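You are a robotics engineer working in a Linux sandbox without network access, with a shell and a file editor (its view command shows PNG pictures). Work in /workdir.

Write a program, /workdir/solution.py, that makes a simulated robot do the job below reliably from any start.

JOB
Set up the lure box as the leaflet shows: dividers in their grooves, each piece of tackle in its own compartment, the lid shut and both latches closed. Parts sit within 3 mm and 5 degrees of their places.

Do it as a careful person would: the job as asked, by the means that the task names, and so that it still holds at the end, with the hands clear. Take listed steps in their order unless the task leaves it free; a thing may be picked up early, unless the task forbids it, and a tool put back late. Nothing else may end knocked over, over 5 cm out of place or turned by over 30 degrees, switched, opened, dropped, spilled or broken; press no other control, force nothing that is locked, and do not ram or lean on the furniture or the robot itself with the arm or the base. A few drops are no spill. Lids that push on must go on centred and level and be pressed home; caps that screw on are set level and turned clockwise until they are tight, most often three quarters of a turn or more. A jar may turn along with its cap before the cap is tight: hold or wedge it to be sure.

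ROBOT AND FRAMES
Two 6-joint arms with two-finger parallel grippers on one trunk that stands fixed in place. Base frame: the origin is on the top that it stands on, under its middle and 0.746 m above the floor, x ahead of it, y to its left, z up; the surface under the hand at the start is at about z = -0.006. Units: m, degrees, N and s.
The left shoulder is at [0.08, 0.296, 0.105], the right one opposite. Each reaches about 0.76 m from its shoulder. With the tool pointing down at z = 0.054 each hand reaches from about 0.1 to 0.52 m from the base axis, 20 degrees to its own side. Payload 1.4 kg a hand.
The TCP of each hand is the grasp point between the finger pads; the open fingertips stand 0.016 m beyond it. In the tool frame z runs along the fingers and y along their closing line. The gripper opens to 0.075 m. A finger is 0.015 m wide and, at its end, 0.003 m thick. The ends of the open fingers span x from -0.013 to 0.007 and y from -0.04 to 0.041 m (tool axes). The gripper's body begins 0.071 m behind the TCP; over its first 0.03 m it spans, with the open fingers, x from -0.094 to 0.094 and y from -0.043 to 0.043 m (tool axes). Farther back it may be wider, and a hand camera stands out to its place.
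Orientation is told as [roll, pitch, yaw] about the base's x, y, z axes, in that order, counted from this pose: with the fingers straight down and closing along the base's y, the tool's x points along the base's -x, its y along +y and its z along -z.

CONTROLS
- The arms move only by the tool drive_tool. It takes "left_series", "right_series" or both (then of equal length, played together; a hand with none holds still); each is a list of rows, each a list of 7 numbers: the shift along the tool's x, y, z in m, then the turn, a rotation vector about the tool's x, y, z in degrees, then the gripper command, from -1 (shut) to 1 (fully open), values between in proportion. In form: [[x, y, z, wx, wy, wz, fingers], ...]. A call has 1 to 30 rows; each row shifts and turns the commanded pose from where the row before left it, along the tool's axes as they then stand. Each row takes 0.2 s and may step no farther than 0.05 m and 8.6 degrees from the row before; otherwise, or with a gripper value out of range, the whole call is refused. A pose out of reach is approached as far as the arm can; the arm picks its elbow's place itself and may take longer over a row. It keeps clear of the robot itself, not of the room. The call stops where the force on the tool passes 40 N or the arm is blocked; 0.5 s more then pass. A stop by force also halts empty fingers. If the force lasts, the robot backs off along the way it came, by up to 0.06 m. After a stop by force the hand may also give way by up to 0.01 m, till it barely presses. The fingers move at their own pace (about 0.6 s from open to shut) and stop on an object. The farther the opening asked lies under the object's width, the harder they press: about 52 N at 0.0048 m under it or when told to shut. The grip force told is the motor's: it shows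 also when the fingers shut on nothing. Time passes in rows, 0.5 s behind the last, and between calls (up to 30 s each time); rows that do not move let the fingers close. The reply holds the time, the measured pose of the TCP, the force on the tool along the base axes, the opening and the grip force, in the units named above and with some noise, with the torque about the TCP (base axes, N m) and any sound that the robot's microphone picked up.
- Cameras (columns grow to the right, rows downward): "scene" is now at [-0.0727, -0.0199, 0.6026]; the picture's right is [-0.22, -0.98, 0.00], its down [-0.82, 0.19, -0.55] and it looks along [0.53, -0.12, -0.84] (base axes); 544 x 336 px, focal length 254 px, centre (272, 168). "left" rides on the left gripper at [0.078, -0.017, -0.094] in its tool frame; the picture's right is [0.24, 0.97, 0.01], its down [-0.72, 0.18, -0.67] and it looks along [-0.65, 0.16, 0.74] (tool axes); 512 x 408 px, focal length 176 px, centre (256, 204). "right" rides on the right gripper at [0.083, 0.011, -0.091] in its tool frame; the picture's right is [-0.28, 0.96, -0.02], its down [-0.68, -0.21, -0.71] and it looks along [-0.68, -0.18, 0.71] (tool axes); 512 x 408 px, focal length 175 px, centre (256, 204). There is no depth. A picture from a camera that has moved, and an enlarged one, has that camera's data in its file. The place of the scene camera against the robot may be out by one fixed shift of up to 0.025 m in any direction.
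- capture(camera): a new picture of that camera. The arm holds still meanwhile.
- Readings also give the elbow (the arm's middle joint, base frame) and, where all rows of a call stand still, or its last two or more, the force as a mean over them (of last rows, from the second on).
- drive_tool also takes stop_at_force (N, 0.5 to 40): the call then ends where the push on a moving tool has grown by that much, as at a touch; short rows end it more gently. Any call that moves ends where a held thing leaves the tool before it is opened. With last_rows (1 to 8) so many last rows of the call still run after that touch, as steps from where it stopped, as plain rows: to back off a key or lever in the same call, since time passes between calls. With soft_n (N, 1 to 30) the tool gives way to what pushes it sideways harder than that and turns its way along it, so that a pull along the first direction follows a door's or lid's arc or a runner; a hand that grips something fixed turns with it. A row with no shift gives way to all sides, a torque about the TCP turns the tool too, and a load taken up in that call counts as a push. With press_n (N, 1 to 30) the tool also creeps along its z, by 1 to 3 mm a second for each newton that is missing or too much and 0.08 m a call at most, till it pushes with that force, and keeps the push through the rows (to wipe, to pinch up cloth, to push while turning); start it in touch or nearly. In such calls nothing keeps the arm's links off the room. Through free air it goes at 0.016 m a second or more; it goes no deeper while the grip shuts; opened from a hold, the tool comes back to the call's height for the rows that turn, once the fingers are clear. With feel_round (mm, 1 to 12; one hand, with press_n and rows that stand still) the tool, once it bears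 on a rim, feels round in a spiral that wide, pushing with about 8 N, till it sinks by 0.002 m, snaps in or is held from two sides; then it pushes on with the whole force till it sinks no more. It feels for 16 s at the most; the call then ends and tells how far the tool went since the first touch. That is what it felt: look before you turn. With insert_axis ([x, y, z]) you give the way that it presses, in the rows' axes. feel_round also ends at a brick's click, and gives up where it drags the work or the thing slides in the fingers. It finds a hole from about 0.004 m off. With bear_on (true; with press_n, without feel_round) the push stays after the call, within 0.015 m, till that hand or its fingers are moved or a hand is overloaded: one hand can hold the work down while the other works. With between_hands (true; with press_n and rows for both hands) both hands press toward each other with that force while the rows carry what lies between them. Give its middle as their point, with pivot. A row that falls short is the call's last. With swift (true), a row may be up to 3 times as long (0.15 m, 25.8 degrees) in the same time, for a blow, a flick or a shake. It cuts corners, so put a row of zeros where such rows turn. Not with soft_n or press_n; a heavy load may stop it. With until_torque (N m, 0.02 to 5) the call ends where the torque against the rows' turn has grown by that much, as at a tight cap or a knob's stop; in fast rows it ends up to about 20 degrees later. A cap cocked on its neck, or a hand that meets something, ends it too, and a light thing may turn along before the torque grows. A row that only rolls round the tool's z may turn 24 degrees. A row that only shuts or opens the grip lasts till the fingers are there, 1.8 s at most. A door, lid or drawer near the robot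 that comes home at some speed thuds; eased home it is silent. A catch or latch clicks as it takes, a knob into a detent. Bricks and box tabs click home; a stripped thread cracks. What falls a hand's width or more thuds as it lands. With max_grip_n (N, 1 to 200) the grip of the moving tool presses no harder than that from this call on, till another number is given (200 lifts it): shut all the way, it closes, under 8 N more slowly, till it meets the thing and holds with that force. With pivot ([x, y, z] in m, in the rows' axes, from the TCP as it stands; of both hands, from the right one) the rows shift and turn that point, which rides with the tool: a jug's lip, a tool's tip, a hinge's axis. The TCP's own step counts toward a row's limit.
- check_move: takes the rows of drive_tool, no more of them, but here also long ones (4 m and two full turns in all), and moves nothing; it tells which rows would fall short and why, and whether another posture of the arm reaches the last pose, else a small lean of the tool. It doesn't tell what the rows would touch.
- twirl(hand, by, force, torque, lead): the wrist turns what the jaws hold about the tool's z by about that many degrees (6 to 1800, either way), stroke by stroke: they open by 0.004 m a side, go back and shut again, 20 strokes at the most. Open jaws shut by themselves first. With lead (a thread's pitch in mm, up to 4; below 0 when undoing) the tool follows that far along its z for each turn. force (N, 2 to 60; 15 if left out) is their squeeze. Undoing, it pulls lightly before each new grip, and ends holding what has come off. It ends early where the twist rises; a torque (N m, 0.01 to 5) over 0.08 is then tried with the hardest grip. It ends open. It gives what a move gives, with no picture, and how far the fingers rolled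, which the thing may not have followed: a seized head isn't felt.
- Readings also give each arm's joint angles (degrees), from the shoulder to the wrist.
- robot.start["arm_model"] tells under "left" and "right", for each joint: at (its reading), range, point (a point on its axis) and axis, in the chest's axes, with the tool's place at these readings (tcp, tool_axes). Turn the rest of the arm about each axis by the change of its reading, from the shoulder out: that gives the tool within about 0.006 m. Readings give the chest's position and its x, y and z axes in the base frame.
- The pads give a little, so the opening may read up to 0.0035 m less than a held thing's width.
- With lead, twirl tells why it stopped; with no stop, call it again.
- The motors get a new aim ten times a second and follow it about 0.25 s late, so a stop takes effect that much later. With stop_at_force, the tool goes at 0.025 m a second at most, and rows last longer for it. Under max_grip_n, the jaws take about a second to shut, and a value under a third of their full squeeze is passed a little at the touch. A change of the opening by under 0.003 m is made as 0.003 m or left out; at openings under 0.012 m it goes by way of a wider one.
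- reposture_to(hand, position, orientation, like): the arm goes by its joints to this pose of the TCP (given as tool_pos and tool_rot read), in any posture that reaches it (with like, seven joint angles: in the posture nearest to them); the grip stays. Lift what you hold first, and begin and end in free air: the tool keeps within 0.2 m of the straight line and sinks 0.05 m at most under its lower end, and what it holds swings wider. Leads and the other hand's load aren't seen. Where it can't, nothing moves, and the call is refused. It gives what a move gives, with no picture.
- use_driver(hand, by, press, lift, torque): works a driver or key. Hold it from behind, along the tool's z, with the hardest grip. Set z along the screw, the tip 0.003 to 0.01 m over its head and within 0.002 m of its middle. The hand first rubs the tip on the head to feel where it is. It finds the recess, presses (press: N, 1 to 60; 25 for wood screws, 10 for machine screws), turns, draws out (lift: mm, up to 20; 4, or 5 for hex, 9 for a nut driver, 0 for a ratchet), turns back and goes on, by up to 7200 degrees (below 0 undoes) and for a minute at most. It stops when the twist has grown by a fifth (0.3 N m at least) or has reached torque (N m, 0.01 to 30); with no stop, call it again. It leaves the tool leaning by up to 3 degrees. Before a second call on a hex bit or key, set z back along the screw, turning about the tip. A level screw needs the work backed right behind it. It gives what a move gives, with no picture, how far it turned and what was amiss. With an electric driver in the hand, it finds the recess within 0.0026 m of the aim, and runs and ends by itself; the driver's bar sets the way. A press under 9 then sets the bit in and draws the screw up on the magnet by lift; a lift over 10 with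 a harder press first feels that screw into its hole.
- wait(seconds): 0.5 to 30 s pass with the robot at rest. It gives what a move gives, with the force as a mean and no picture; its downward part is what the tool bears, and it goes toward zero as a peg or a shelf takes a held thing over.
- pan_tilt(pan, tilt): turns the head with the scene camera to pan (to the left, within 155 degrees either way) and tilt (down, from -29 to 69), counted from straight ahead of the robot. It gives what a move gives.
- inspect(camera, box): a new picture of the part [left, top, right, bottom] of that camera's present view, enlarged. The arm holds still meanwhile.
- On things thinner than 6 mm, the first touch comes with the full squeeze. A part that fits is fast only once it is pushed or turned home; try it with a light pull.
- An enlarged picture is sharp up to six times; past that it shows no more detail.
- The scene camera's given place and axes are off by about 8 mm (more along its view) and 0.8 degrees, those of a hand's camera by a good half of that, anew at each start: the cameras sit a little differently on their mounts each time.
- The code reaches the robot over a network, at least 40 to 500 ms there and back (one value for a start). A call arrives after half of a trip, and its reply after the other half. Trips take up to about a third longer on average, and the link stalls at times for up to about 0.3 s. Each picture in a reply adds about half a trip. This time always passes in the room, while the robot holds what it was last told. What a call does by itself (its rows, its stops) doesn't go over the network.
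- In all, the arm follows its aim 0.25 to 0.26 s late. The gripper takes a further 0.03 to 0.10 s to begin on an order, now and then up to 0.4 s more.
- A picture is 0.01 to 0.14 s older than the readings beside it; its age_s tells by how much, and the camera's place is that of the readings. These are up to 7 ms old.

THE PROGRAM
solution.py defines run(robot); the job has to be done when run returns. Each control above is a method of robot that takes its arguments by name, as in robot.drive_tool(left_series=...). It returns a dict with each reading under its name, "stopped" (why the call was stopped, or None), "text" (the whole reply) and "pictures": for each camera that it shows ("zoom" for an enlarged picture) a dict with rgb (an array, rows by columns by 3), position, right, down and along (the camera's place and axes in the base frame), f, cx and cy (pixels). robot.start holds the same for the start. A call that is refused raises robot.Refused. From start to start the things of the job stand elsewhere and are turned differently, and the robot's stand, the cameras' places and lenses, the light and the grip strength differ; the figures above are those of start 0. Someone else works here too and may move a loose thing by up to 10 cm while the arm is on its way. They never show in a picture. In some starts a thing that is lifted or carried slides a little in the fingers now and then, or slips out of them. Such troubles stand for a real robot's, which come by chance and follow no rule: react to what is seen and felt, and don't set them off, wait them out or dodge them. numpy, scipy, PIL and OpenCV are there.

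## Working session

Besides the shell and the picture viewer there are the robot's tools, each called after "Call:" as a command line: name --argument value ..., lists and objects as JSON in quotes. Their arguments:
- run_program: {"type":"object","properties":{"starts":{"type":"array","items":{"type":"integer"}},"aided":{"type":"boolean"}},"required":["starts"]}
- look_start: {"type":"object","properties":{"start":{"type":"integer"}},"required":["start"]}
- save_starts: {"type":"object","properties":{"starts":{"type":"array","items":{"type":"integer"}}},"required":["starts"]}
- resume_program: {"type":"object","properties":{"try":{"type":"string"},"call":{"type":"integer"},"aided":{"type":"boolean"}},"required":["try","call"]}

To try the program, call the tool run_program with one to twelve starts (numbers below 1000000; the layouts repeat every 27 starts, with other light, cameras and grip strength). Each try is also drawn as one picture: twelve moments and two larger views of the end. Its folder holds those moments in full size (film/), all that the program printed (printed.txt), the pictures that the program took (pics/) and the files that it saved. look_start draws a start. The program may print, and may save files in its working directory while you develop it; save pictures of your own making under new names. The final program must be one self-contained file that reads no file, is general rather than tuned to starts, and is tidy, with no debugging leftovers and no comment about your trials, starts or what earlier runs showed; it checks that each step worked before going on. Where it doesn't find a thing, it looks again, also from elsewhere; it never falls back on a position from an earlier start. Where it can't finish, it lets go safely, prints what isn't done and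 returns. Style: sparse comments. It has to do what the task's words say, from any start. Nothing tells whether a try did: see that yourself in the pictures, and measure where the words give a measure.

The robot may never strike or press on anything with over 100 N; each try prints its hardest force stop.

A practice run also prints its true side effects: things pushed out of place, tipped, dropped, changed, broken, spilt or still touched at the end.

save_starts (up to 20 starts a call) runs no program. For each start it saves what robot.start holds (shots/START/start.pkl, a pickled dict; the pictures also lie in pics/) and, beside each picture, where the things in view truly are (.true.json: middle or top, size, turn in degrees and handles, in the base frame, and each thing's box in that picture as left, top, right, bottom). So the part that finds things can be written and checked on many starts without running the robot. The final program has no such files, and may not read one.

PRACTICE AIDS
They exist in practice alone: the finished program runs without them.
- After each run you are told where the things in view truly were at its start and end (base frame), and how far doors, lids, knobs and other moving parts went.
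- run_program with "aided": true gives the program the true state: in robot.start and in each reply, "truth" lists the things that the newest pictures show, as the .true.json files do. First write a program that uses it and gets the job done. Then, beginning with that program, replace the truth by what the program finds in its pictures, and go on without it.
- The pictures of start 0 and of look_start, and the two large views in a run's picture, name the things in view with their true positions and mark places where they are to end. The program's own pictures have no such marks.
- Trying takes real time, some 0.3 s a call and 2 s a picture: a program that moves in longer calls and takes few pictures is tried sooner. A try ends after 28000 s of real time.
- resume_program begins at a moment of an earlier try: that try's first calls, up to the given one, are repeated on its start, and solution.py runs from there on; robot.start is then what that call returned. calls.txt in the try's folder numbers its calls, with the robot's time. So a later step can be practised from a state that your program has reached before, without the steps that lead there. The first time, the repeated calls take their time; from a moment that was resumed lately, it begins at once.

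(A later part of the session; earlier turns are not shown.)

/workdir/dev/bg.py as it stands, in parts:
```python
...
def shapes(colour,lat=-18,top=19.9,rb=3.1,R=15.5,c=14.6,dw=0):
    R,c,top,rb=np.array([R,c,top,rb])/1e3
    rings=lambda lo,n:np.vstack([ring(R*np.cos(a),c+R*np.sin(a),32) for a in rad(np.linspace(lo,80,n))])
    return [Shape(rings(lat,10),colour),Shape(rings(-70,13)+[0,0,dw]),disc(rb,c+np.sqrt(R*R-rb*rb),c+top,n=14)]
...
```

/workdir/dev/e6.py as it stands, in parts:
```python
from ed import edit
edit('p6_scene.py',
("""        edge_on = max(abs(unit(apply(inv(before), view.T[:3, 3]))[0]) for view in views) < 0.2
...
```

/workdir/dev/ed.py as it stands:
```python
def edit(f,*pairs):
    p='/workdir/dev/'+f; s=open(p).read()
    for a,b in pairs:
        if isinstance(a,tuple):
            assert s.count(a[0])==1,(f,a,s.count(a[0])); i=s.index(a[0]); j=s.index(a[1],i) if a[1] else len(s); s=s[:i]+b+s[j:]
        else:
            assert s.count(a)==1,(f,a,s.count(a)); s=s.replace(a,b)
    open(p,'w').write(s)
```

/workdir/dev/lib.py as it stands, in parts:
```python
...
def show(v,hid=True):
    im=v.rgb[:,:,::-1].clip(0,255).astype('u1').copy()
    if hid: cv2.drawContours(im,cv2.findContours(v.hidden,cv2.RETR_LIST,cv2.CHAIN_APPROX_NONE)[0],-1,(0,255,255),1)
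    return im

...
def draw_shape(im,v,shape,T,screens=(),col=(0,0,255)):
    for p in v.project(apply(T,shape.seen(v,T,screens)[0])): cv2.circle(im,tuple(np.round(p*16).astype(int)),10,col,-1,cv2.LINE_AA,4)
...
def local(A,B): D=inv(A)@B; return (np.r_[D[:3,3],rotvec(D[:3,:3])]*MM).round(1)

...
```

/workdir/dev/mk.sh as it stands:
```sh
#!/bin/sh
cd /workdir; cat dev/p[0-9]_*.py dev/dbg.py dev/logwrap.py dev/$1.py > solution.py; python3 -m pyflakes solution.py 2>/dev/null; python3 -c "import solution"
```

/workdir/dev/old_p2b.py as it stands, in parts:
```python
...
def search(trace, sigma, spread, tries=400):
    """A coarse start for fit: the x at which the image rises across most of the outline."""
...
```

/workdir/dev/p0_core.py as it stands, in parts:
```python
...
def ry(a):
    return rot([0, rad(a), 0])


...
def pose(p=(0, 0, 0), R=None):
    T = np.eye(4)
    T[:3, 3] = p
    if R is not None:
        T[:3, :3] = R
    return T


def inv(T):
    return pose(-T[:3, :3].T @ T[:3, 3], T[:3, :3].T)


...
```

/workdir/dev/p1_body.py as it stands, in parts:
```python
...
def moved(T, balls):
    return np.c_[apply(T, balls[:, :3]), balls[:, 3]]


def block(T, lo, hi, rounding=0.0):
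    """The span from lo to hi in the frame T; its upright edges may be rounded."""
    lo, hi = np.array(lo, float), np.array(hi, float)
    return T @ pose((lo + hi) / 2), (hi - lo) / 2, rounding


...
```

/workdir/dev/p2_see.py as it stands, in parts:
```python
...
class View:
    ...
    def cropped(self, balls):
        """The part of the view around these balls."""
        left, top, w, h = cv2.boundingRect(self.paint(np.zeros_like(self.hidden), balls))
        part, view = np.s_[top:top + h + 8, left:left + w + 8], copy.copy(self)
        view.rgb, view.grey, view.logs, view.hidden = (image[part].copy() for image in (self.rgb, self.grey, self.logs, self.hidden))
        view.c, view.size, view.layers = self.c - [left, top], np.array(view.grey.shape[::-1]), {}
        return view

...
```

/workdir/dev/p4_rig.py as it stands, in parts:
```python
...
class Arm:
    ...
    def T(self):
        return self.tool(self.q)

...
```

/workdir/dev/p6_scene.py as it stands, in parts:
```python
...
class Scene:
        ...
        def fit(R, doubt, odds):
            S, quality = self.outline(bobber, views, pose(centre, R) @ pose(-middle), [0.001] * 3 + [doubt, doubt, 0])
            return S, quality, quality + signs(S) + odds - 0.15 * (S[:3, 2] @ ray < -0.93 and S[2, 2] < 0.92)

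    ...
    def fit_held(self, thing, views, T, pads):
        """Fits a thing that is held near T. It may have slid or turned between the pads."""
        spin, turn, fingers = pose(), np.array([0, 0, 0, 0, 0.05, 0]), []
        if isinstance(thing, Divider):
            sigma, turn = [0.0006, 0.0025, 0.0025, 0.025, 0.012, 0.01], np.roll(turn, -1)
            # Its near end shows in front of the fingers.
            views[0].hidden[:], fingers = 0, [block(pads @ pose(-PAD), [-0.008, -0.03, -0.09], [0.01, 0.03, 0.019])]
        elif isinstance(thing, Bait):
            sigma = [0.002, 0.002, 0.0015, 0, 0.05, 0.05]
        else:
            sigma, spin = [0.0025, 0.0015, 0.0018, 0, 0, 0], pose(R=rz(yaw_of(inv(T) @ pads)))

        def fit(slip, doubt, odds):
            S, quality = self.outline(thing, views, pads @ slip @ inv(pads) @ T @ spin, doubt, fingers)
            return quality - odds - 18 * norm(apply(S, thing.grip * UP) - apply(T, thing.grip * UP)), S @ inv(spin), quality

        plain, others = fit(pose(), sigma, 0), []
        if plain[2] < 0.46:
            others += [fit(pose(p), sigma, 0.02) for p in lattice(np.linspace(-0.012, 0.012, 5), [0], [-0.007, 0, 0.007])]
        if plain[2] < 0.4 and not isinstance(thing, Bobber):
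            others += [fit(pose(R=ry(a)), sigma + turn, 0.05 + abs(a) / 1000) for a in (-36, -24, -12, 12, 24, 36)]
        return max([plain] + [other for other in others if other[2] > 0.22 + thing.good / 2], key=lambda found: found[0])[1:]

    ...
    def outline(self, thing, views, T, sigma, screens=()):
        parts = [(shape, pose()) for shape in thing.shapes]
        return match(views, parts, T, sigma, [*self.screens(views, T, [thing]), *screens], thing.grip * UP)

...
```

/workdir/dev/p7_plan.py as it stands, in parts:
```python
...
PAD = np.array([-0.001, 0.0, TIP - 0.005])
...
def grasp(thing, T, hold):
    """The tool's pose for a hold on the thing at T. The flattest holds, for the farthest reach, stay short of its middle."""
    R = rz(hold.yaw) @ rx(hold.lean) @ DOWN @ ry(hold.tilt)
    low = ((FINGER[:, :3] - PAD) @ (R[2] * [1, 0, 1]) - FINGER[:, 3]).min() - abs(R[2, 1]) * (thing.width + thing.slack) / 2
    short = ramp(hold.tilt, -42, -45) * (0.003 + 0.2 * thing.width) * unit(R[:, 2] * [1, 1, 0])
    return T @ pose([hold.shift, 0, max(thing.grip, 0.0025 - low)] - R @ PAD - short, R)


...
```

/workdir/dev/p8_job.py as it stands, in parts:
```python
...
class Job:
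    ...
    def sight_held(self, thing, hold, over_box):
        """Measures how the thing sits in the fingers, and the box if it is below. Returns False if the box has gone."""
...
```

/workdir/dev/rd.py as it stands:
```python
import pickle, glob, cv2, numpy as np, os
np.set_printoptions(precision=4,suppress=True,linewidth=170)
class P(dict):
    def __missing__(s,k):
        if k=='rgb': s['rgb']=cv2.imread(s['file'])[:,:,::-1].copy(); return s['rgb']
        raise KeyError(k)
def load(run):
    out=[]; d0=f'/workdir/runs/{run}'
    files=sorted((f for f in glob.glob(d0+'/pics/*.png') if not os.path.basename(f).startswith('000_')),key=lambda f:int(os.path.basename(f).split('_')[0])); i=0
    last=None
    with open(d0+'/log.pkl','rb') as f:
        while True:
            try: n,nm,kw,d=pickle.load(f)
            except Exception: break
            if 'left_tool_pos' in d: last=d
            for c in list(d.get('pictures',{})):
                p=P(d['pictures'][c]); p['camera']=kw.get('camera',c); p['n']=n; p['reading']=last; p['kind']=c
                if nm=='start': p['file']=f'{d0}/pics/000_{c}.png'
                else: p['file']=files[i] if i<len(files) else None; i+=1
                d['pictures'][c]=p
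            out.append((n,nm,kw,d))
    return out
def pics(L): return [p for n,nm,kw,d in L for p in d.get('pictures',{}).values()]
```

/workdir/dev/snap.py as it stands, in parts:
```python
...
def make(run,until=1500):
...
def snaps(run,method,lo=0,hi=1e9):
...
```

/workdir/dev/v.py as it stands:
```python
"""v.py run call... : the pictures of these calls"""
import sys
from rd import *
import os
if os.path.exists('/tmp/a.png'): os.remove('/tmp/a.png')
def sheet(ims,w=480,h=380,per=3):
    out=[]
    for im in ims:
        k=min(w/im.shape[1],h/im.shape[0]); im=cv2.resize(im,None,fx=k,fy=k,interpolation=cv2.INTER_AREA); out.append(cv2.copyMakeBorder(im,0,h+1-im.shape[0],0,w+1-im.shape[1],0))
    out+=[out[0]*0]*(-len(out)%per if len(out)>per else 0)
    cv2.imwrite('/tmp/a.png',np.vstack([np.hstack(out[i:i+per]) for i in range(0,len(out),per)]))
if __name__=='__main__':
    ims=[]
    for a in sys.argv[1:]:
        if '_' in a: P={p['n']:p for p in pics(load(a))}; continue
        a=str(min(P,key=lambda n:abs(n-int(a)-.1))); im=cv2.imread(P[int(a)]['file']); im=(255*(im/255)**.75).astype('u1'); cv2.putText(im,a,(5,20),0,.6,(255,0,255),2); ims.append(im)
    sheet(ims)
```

```bash
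cd /workdir && sed -n 96,176p runs/057_start433/out.txt | cut -c1-170; grep -n "box" runs/057_start433/out.txt | awk '{print}' | grep -v "\[ *-\?[01]\.[0-9]* \+-\?[01]\." | head -20 | cut -c1-150
```

```text
159 337 == fit divider 4
159 337 plan divider 11.406 14.000 13.886
160 345 go right [-40.  12. 108.  65. -19.  78.] 11 None
161 345 rolled 0.137 -0.074 -0.007 0.109
161 345 found yellow bobber [ 0.353 -0.365  0.   ] 0.000 0.154 0.141
161 345 rolled 0.137 -0.073 -0.007 0.122
161 345 found yellow bobber [ 0.353 -0.365  0.   ] 0.000 0.154 0.139
161 345 rolled 0.137 -0.073 -0.007 0.122
161 345 found yellow bobber [ 0.353 -0.365  0.   ] 0.000 0.154 0.139
161 345 rack [ 0.327 -0.406  0.   ] 151.179 0.563 False 0.704 16
161 345 take divider 11.406 right (20, 0, 0, 90) 11.406 moved [ 0.8 -0.4  0.   0.   0.  -0.3] 
164 361 gripped None 0.000 1.600 [-2.1, 0.3, 2.9]
167 372 go right [ 22.  -3. 121.  74. -17.  56.] 17 None
168 372 box right 0.588 0.589 [ 0.4 -0.3 -0.1  0.   0.   0.2]
172 372 box scene 0.608 0.609 [-0.2 -0.4 -0.   0.   0.  -0.1]
172 372 held 0.425 [ 0.1 11.5  1.1 25.2  0.   0.2] 
178 386 hover [-3.359  0.628 51.933]
179 388 down 0.031 None [-3.039  0.284 20.237] [2.3, -1.0, 14.1]
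181 390 box right 0.238 0.240 [0. 0. 0. 0. 0. 0.]
184 407 go right [-125.    0.   65.   75.    0.    0.] 24 None
186 408 rough box 1.293
188 410 rough box 1.299
189 410 lid 0.584 0.428
191 425 go right [ 22.  -3. 121.  74. -17.  55.] 25 None
192 425 box right 0.594 0.594 [ 0.6  1.3 -0.1  0.   0.  -0.2]
196 425 box scene 0.613 0.613 [-0.6 -0.7 -0.   0.   0.   0.1]
196 425 held 0.421 [ 0.7 -2.4 -0.7 -0.2  0.   0.4] 
202 438 hover [-0.446  8.116 49.372]
203 440 down 0.031 None [-0.241  7.928 17.713] [2.6, -6.6, 17.2]
206 447 go right [ 21.  -2. 121.  74. -17.  55.] 2 None
207 447 box right 0.432 0.586 [-4.1  0.6  0.   0.   0.  -0.4]
211 447 box scene 0.604 0.605 [-0.1 -0.2 -0.   0.   0.  -0. ]
211 447 held 0.379 [ 0.4  0.4 -1.6 -0.1 -0.1  0.1] 
217 460 hover [-2.665  1.149 49.033]
218 462 down 0.031 None [-2.74   0.611 17.45 ] [1.1, -1.9, 12.5]
220 464 box right 0.263 0.287 [0. 0. 0. 0. 0. 0.]
223 481 go right [-125.    0.   65.   75.    0.    0.] 24 None
225 483 rough box 1.297
227 485 rough box 1.291
228 485 lid 0.585 0.430
230 500 go right [ 18.   1. 118.  75. -16.  52.] 27 None
231 500 box right 0.614 0.611 [-0.4 -0.2 -0.   0.   0.   0.1]
235 500 box scene 0.599 0.599 [-0.1  0.3  0.   0.   0.  -0.1]
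235 500 held 0.431 [-0.9 -4.  -1.  -0.4  0.3 -0.3] 
241 513 hover [-1.483  0.063 48.383]
242 515 down 0.031 None [-1.485 -0.071 16.627] [3.3, -1.2, 12.8]
244 517 box right 0.164 0.175 [0. 0. 0. 0. 0. 0.]
247 532 go right [-125.    0.   65.   75.    0.    0.] 22 None
249 534 rough box 1.290
251 536 rough box 1.287
252 536 lid 0.554 0.392
254 548 go right [ 13.   5. 114.  76. -16.  48.] 18 None
255 548 box right 0.601 0.601 [-2.1 -0.6 -0.   0.   0.   0.1]
259 548 box scene 0.539 0.540 [ 0.9  0.2 -0.   0.   0.  -0.1]
259 548 held 0.490 [  0.2  -6.5   4.9 -26.5  -0.4  -0.1] 
261 556 hover [-0.4    0.126 44.106]
262 558 down 0.031 None [-0.519 -2.727  8.008] [1.9, -2.2, 8.2]
264 560 box right 0.579 0.578 [-1.  -0.2 -0.   0.   0.   0.1]
268 560 box scene 0.535 0.536 [ 0.8  0.  -0.   0.   0.  -0.1]
268 560 held 0.478 [ 0.6 -0.1 -2.4 -1.5 -0.4  0.3] 
271 568 hover [ 0.175  0.286 43.64 ]
272 570 down 0.031 None [-0.289  0.43   8.808] [3.6, 0.0, 10.4]
274 572 box right 0.623 0.626 [-1.1  0.2 -0.   0.   0.   0. ]
278 572 box scene 0.534 0.536 [ 0.9 -0.  -0.   0.   0.  -0. ]
278 572 held 0.481 [ 0.7 -0.1 -2.1 -1.4 -0.5  0.3] 
282 580 hover [-0.231 -0.752 43.902]
283 582 down 0.031 None [-1.468 -3.599  7.953] [0.9, 0.9, 6.9]
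284 585 TROUBLE the divider does not go into its place
284 585 plan divider 11.406 14.000 13.886
285 585 box right 0.598 0.596 [-0.5 -0.2 -0.   0.   0.   0. ]
289 585 box scene 0.534 0.529 [ 0.6  0.1 -0.   0.   0.  -0. ]
289 585 held 0.481 [ 0.6 -0.1 -2.3 -1.5 -0.4  0.2] 
291 591 hover [ 0.012  0.384 43.991]
292 592 down 0.031 None [-0.792 -0.304 -0.218] [0.7, -0.8, 2.1]
293 594 down 0.014 None [-0.783  0.486 -0.439] [0.6, 0.5, 3.0]
294 596 down 0.003 None [-0.323  0.773  0.078] [-0.6, 1.6, 2.3]
295 598 home [-0.842  1.205 -0.929] [1.5, -1.9, 7.5]
296 600 set [-0.801 -0.352 -0.14 ]
299 604 box right 0.581 0.578 [ 0.1 -0.3 -0.   0.   0.   0.2]
300 604 seat divider 0.608 [-0.4 -0.3  0.4  0.2 -0.3 -0.2] 
300 604 == fit divider 5
2:2 9 == find the box and the parts
3:4 11 rough box 1.251
4:6 13 rough box 1.349
116:186 408 rough box 1.293
117:188 410 rough box 1.299
126:207 447 box right 0.432 0.586 [-4.1  0.6  0.   0.   0.  -0.4]
133:225 483 rough box 1.297
134:227 485 rough box 1.291
144:249 534 rough box 1.290
145:251 536 rough box 1.287
148:255 548 box right 0.601 0.601 [-2.1 -0.6 -0.   0.   0.   0.1]
520:856 1689 == put the box back
522:856 1689 == check the filled box
539:872 1702 == put the box back
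547:878 1744 box right 0.520 0.523 [ 2.1 -0.3  0.   0.   0.   0.5]
552:882 1761 box left 0.563 0.562 [-2.4 -0.7  0.1  0.   0.  -0.4]
570:910 1832 box right 0.608 0.622 [-2.   0.2 -0.1  0.   0.  -0.3]
```

```bash
cd /workdir && cat > dev/k45.py <<'E'
from snap import *
from v import sheet
ims=[]
run=sys.argv[1]; calls=list(map(int,sys.argv[2:]))
if not os.path.exists(f'/workdir/runs/{run}/snaps.pkl'): make(run,max(calls)+60)
for i,job,(th,hold,ob) in snaps(run,'sight_held',min(calls),max(calls)):
    if i not in calls: print(i,end=' '); continue
    arm,G=hold.arm,grasp(th,pose(),hold); nominal=arm.T@inv(G); sc=job.scene; old=sc.fit_held
    def fit_held(thing,views,T,pads):
        S,q=old(thing,views,T,pads); print(i,hold[2:6],'before',local(nominal,T),'fit',local(nominal,S),q)
        blk=[block(pads @ pose(-PAD), [-0.008, -0.03, -0.09], [0.01, 0.03, 0.019])]
        N,qn=sc.outline(th,views,nominal,[0.0006, 0.0025, 0.0025, 0.025, 0.012, 0.01],blk); print('   from nominal',local(nominal,N),qn,[round(sc.outline(th,[v],X,[0]*6,blk)[1],2) for X in (S,N) for v in views])
        for v in views:
            v=v.cropped(moved(nominal,th.balls+[0,0,0,.025]))
            im=show(v); draw_shape(im,v,th.shapes[0],S,blk,(0,255,0)); draw_shape(im,v,th.shapes[0],N,blk,(255,0,0)); ims.append(im)
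        return S,q
    sc.fit_held=fit_held
    try: job.sight_held(th,hold,ob)
    except Trouble as e: print(e)
sheet(ims,700,500,2)
E
cd dev; python3 k45.py 057_start433 167 254
```

```text
057_start433 314 314 93
167 (20, 0, 0, 90) before [-0.   0.8  0.5 -0.1 -0.  -0. ] fit [ 0.1 12.3  1.6 25.1  0.   0.2] 0.4252689844649059
   from nominal [-0.   1.4 -2.5  0.4 -0.3 -0.1] 0.3407512360044566 [np.float64(0.48), np.float64(0.37), np.float64(0.53), np.float64(0.15)]
180 191 206 219 230 243 254 (20, 0, 0, 90) before [-0.   8.6 -3.8 24.4  0.3  0.6] fit [ 0.3  0.6 -2.1 -2.1 -0.2  0.5] 0.4898202814425015
   from nominal [ 0.4  0.7 -1.5 -1.6 -0.4  0.3] 0.48911617366056503 [np.float64(0.5), np.float64(0.48), np.float64(0.51), np.float64(0.47)]
```

View /tmp/a.png

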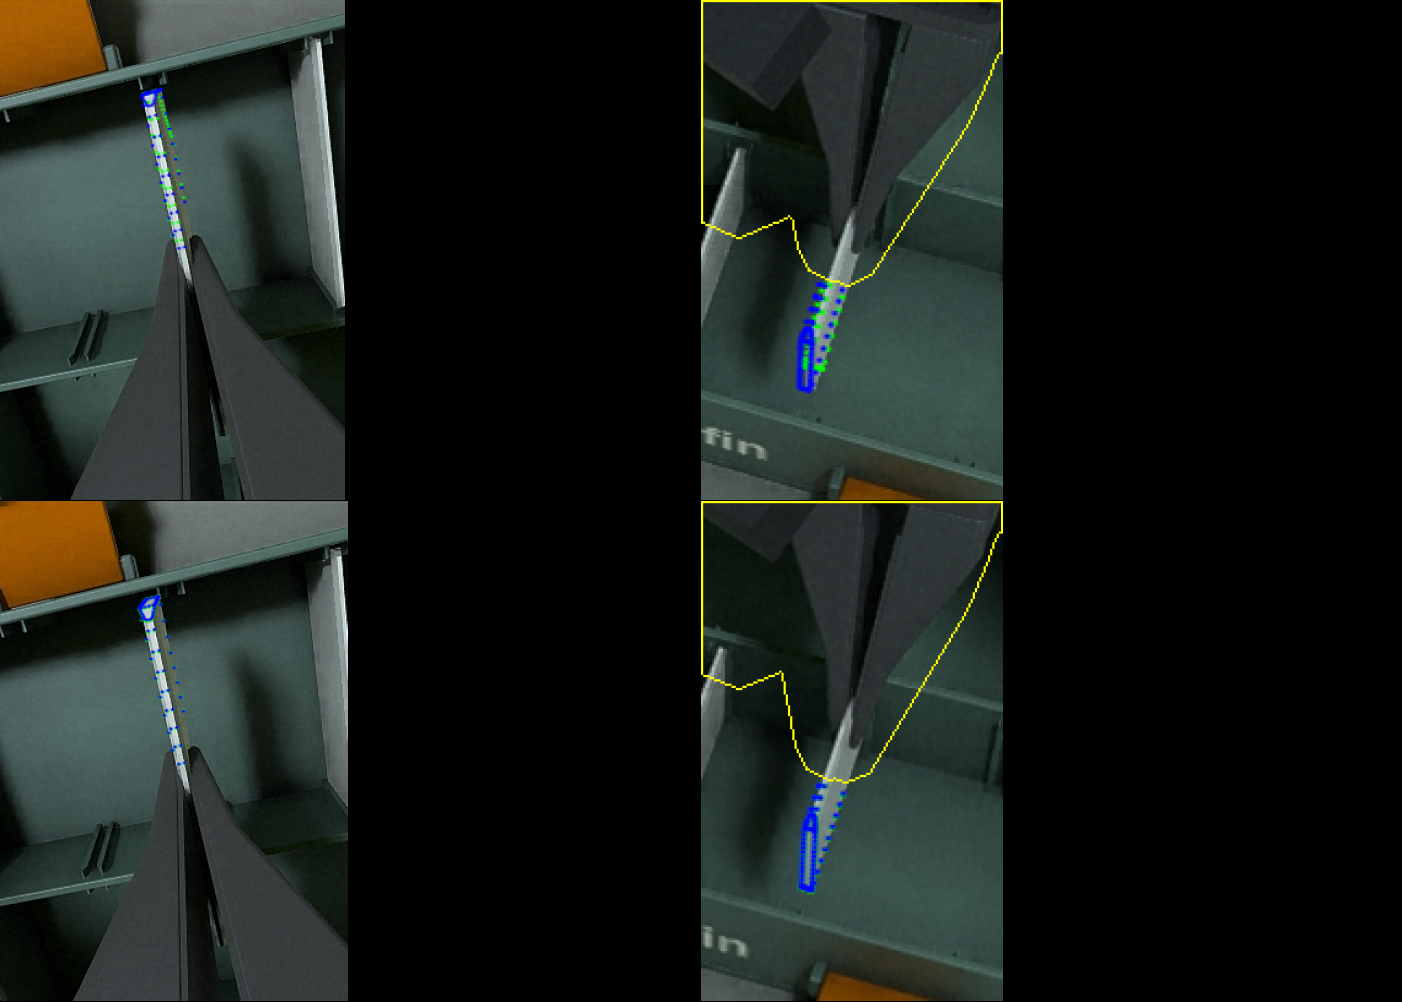

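```bash
cd /workdir && cat > dev/k46.py <<'E'
import glob,re,numpy as np
n=0
for f in sorted(glob.glob('/workdir/runs/0[2-5]*/out.txt')):
    step=''
    for l in open(f):
        m=re.search(r'== (.*)',l)
        if m: step=m.group(1)
        m=re.search(r' held ([\d.]+) \[([^\]]*)\]',l)
        if m and 'divider' in step:
            v=np.array(m.group(2).split(),float); n+=1
            if abs(v[3])>3.5 or abs(v[1])>7 or abs(v[2])>5.5: print(f.split('/')[3],step,l.strip()[:150])
print(n)
E
python3 dev/k46.py
```

```text
028_start108 fit divider 2 92 120 held 0.587 [ 0.1 -7.4  1.5 -0.  -0.1  0.1] est-truth [ 0.3 -1.5  1.1] yaw 0.6 tilt 0
028_start119 fit divider 3 177 193 held 0.620 [-0.3 -8.   1.  -0.3  0.2 -0.1] est-truth [ 0.1 -2.8 -0. ] yaw -0.4 tilt 0
028_start119 fit divider 4 202 229 held 0.610 [-0.3  9.   1.2  0.5  0.  -0.2] est-truth [ 0.2 -1.3  0.8] yaw -0.4 tilt 0
029_start110 fit divider 4 211 402 held 0.704 [ -0.1 -11.   -0.3  -0.4   0.1  -0.2] est-truth [-0.2 -0.1  0.1] yaw -0.1 tilt 0
034_start225 fit divider 6 303 440 held 0.498 [-0.6 -7.2  1.4 -0.1  0.4 -0.3] est-truth [-0.4 -0.1  0.7] yaw 0.7 tilt 0
035_start231 fit divider 1 62 108 held 0.675 [-0.4 -8.9 -0.4 -0.8  0.2  0.1] est-truth [ 0.2  0.2 -0.3] yaw 0.3 tilt 0
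035_start231 fit divider 2 89 149 held 0.674 [ -0.7 -10.1   0.4  -0.5   0.2   0. ] est-truth [ 0.5 -0.9  1. ] yaw 0.3 tilt 0
038_start225 fit divider 6 246 387 held 0.510 [-0.9 -7.2  1.3  0.5  0.4 -0.3] est-truth [-1.6 -0.1  1.7] yaw 1.0 tilt 0
039_start231 fit divider 1 63 102 held 0.679 [-0.2 -8.6  0.7 -0.5  0.   0. ] est-truth [-0.7 -0.4  1.6] yaw 0.1 tilt 0
040_start306 fit divider 6 257 417 held 0.488 [-0.2 -7.7 -0.2  0.2  0.   0.2] est-truth [-0.5 -1.3  0.8] yaw -0.2 tilt 1
046_start427 fit divider 1 129 180 held 0.566 [ -0.4 -15.7   0.4   0.2   0.2  -0.2]
057_start433 fit divider 4 172 372 held 0.425 [ 0.1 11.5  1.1 25.2  0.   0.2]
057_start433 fit divider 4 259 548 held 0.490 [  0.2  -6.5   4.9 -26.5  -0.4  -0.1]
946
```

```bash
cd /workdir && cat > /tmp/e.py <<'E'
import sys; sys.path.insert(0,'/workdir/dev')
from ed import edit
edit('p6_scene.py',
("spin, turn, fingers = pose(), np.array([0, 0, 0, 0, 0.05, 0]), []","spin, fingers = pose(), []"),
("""            sigma, turn = [0.0006, 0.0025, 0.0025, 0.025, 0.012, 0.01], np.roll(turn, -1)
""","""            sigma = [0.0006, 0.0025, 0.0025, 0.025, 0.012, 0.01]
"""),
("""        if plain[2] < 0.4 and not isinstance(thing, Bobber):
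            others += [fit(pose(R=ry(a)), sigma + turn, 0.05""","""        if plain[2] < 0.4 and not isinstance(thing, (Divider, Bobber)):
            others += [fit(pose(R=ry(a)), sigma + 0.05 * np.eye(6)[4], 0.05"""))
E
python3 /tmp/e.py; awk '$1>=335 && $1<=440' runs/057_start459/out.txt | grep -v "rolled\|found\| box " | cut -c1-250; awk '$1>=575 && $1<=650' runs/057_start459/out.txt | grep -v "rolled\|found\| box " | cut -c1-200 | head -40
```

```text
340 516 stopover 12.410 [ 0.5   -0.24   0.001]
342 526 go right [ 5. 57. 42. 40.  3.  4.] 15 None
344 526 sight 0.649
344 526 take yellow bobber 11.529 right (-42, 0, 0, 0) 12.086 moved [-0.2 -1.6  0.5  0.   0.   0. ] 
347 529 sight 0.616
347 529 take yellow bobber 11.529 right (-42, 0, 0, 0) 11.995 moved [-0.3  1.4 -0.1  0.   0.   0. ] 
352 538 STOPPED stopped in row 1 (right hand): the held thing left the tool; the commanded pose is now the measured one
353 539 gripped None 0.001 0.000 [2.2, 0.2, 0.4]
355 543 TROUBLE the fingers did not get hold of the yellow bobber
355 543 plan yellow bobber 10.495 9.894 -inf
357 553 go right [-125.    0.   65.   75.    0.    0.] 18 None
359 555 go right [-125.    0.   65.   75.    0.    0.] 2 None
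365 556 refresh yellow bobber True 0.802 0.016
365 556 plan yellow bobber 9.410 9.894 -inf
371 559 stopover 11.416 [ 0.5   -0.24   0.001]
373 569 go right [ 5. 55. 48. 33. 10. 39.] 2 None
375 569 sight 0.643
375 569 take yellow bobber 9.410 right (-42, 20, 0, 330) 9.372 moved [ 1.  -2.2  0.1  0.   0.   0. ] 
378 572 sight 0.523
378 572 take yellow bobber 9.410 right (-42, 20, 0, 330) 9.426 moved [-1.1  3.1 -1.3  0.   0.   0. ] 
382 580 gripped None 0.001 29.300 [-7.6, -0.9, 1.6]
384 586 go right [ -5.  21.  99.  31. -36. -17.] 10 None
386 586 held 0.558 [-0.3  1.5  1.4  0.  -0.  -0. ] 
389 595 plan yellow bobber 14.000 9.894 12.239
390 600 go right [ 8. 34. 71. 60.  2.  7.] 11 None
392 600 sight 0.734
392 600 take yellow bobber 13.550 right (-15, 0, 0, 0) 13.550 moved [-0.3 -0.  -0.   0.   0.   0. ] 
395 603 sight 0.695
395 603 take yellow bobber 13.550 right (-15, 0, 0, 0) 13.550 moved [ 0.2 -0.2  0.   0.   0.   0. ] 
399 609 gripped None 0.001 29.900 [-2.6, -1.4, 1.7]
401 616 go right [38. 14. 99. 55.  8. 33.] 9 None
406 616 held 0.550 [-0.6  1.   1.7 -0.  -0.  -0. ] 
411 622 hover [ 0.346 -0.565 44.868]
412 624 down 0.031 None [ 0.493 -0.253  0.593] [0.0, -2.0, 1.8]
413 626 down 0.014 None [-0.47  -0.89   0.589] [0.8, -0.2, 2.0]
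414 627 down 0.003 None [ 0.61  -0.121  0.681] [1.1, -1.0, 2.8]
415 628 near [-0.11  -0.162  1.355]
418 631 set [-0.044 -0.042  1.203]
422 636 seat yellow bobber 0.675 [ 1.4 -1.6  0.   0.   0.   0. ] 
422 636 plan yellow bobber 8.850 9.894 7.931
423 639 go right [37. 14. 99. 55.  8. 33.] 2 None
425 639 seat yellow bobber 0.696 [ 1.6 -1.4  0.   0.   0.   0. ] 
425 639 take yellow bobber 6.311 right (-15, 0, 0, 0) 6.075 moved [-0.3 -0.3 -0.   0.   0.  -0. ] 
429 646 gripped None 0.001 29.900 [1.4, -0.2, 2.6]
432 650 near [-0.092  0.478  1.563]
433 651 set [-0.164  0.415  0.055]
437 655 seat yellow bobber 0.621 [-0.1  0.7 -0.   0.   0.   0. ] 
437 655 == stow the swivel tub
437 655 plan swivel tub 13.100 13.550 -inf
439 665 go right [-125.    0.   65.   75.    0.    0.] 19 None
575 844 hover [-0.403 -0.588 44.051]
576 846 down 0.031 None [-0.315  0.619  0.394] [0.2, -0.2, 2.3]
577 848 down 0.014 None [-0.623 -0.236  0.586] [-0.1, 0.8, 3.5]
578 849 down 0.003 None [-0.331  0.803  0.629] [0.0, 0.6, 3.1]
579 850 near [-0.563  0.366  1.796]
580 851 set [-0.097  0.058  0.168]
584 855 keeled 0.061 0.000 -47.993
584 855 seat orange crankbait 0.000 [-0. -0. -0.  0.  0. -0.] 
584 855 TROUBLE the orange crankbait is not where it was
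585 861 go right [ 57.  31.  63.  78.  32. -59.] 2 None
590 861 keeled 0.311 0.135 -98.131
590 861 keeled 0.154 0.213 90.006
590 861 keeled 0.121 0.128 -47.970
590 861 keeled 0.191 0.087 -97.997
590 861 keeled 0.088 0.079 -155.001
590 861 keeled 0.132 0.106 -98.000
590 861 keeled 0.311 0.135 -98.131
590 861 keeled 0.154 0.213 90.006
590 861 keeled 0.121 0.128 -47.970
590 861 keeled 0.191 0.087 -97.997
590 861 keeled 0.088 0.079 -155.001
590 861 keeled 0.132 0.106 -98.000
590 861 keeled 0.298 0.184 -98.005
590 861 keeled 0.161 0.134 -98.001
590 861 keeled 0.134 0.124 90.002
590 861 keeled 0.086 0.082 -154.990
590 861 keeled 0.083 0.028 127.984
590 861 keeled 0.062 0.090 -97.996
590 861 keeled 0.298 0.184 -98.005
590 861 keeled 0.161 0.134 -98.001
590 861 keeled 0.134 0.124 90.002
590 861 keeled 0.086 0.082 -154.990
590 861 keeled 0.083 0.028 127.984
590 861 keeled 0.062 0.090 -97.996
590 861 keeled 0.135 0.101 -97.994
590 861 keeled 0.107 0.069 89.999
590 861 keeled 0.128 0.046 -98.000
590 861 keeled 0.082 0.038 -154.992
590 861 keeled 0.112 0.090 127.983
590 861 keeled 0.135 0.101 -97.994
```

```bash
cd /workdir && awk '$1>=560 && $1<=650' runs/057_start459/out.txt | grep -v "rolled\|found\|keeled\|down\|hover" | cut -c1-200 | head -50; cd dev; python3 v.py 057_start459 583 584 587 591
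```

```text
563 824 gripped None 0.001 18.300 [0.7, 0.5, 1.8]
565 834 go right [ 67.   5. 115.  37.  36.  56.] 22 None
566 834 box right 0.575 0.524 [-0.1 -0.3 -0.2  0.   0.   0. ]
570 834 box scene 0.687 0.686 [ 0.1  0.  -0.   0.   0.  -0.1]
570 834 held 0.423 [-1.1 -0.2  0.6  0.  -0.5  1.1] 
579 850 near [-0.563  0.366  1.796]
580 851 set [-0.097  0.058  0.168]
583 855 box right 0.551 0.587 [ 0.9 -0.7  0.1  0.   0.  -0.1]
584 855 seat orange crankbait 0.000 [-0. -0. -0.  0.  0. -0.] 
584 855 TROUBLE the orange crankbait is not where it was
585 861 go right [ 57.  31.  63.  78.  32. -59.] 2 None
586 861 box right 0.554 0.553 [-0.4  0.  -0.   0.   0.   0.1]
591 861 seat orange crankbait 0.547 [-1.7  0.8 -0.   0.   0.   0.4] 
591 861 plan orange crankbait 14.000 14.000 16.800
592 898 go right [50. 27. 83. 70. -1. 45.] 18 None
593 898 box right 0.562 0.513 [ 0.2  1.1 -0.   0.   0.   0. ]
594 898 seat orange crankbait 0.506 [-1.4  0.4 -0.   0.   0.   0.5] 
594 898 take orange crankbait 14.000 right (0, 0, 0, 0) 14.000 moved [ 0.3  0.8 -0.   0.   0.   0. ] 
594 898 == stow the blue crankbait
594 898 plan blue crankbait 13.550 13.760 13.260
596 912 go right [-125.    0.   65.   75.    0.    0.] 26 None
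597 915 go left [-46.  -2.  91.  78.  23. -10.] 2 None
600 919 go left [ -45.   33.   62.   48.   19. -112.] 2 None
603 922 go left [-60.   7. 111.  16.  -1. -99.] 2 None
606 928 go left [-86. -11. 105.  77. -23.  40.] 2 None
609 931 go left [-41.  21.  79.  56.  -2. 100.] 2 None
612 934 go left [-59.  13.  76.  80. -32.  19.] 2 None
615 939 go left [-66.  18.  88.  48. -23. -93.] 2 None
618 942 go left [-45.  25.  67.  81.  12.  -8.] 2 None
620 942 cal [0.499 0.568 0.528 0.495 0.469 0.476 0.52  0.492]
620 942 cal [0.527 0.495 0.47  0.476 0.52  0.491 0.5   0.569]
620 942 cal [0.474 0.475 0.521 0.49  0.5   0.569 0.527 0.495]
620 942 cal [0.521 0.491 0.499 0.568 0.527 0.495 0.469 0.479]
621 952 go left [-77. -14. 129.  60.  15.  68.] 12 None
623 952 sight 0.505
623 952 take blue crankbait 13.550 left (-15, 0, 0, 0) 13.550 moved [ 1.5 -0.9  1.9  0.   0.   0.7] 
626 954 sight 0.479
626 954 take blue crankbait 13.550 left (-15, 0, 0, 0) 13.550 moved [0.2 0.  0.  0.  0.  0.1] 
627 956 gripped None inf 33.000 [2.2, 0.9, 3.1]
629 960 TROUBLE the fingers did not get hold of the blue crankbait
629 960 plan blue crankbait 13.100 13.760 14.460
630 965 go left [-11. -15.  70.  70.   0.   0.] 10 None
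633 974 go left [-77. -14. 129.  60.  15.  67.] 15 None
635 974 sight 0.523
635 974 take blue crankbait 12.050 left (-15, 0, 0, 0) 13.550 moved [ 0.2 -0.7 -0.   0.   0.  -0.6] 
638 976 sight 0.470
638 976 take blue crankbait 12.050 left (-15, 0, 0, 0) 13.550 moved [-0.2 -0.1  0.   0.   0.  -0.1] 
641 981 gripped None 0.001 18.000 [1.8, -1.5, 3.1]
644 993 go left [-46.  33.  74.  64. -11. -49.] 18 None
645 993 box left 0.571 0.569 [-0.3  0.1 -0.   0.   0.   0.1]
```

View /tmp/a.png

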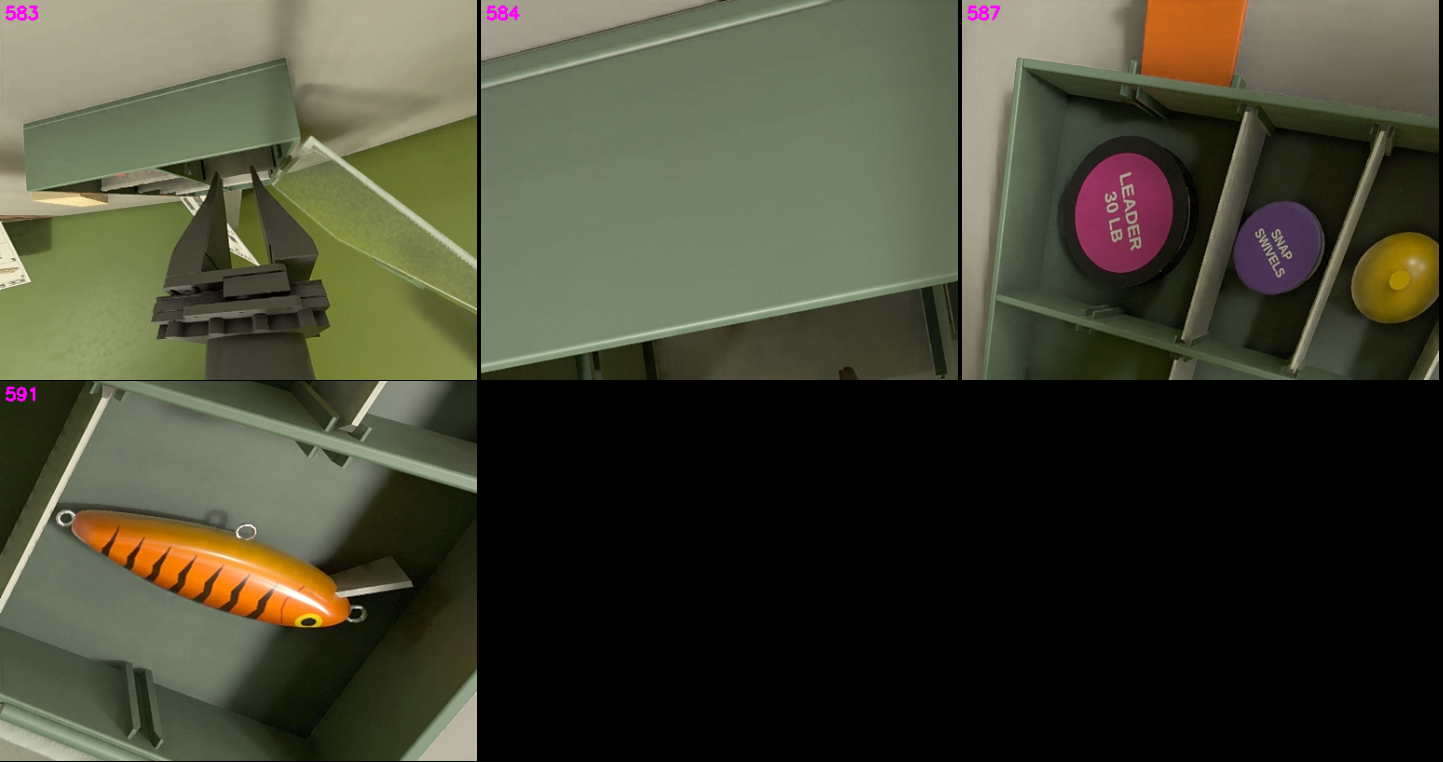

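```bash
cd /workdir && sh dev/mk.sh r10
```

```text
(no output)
```

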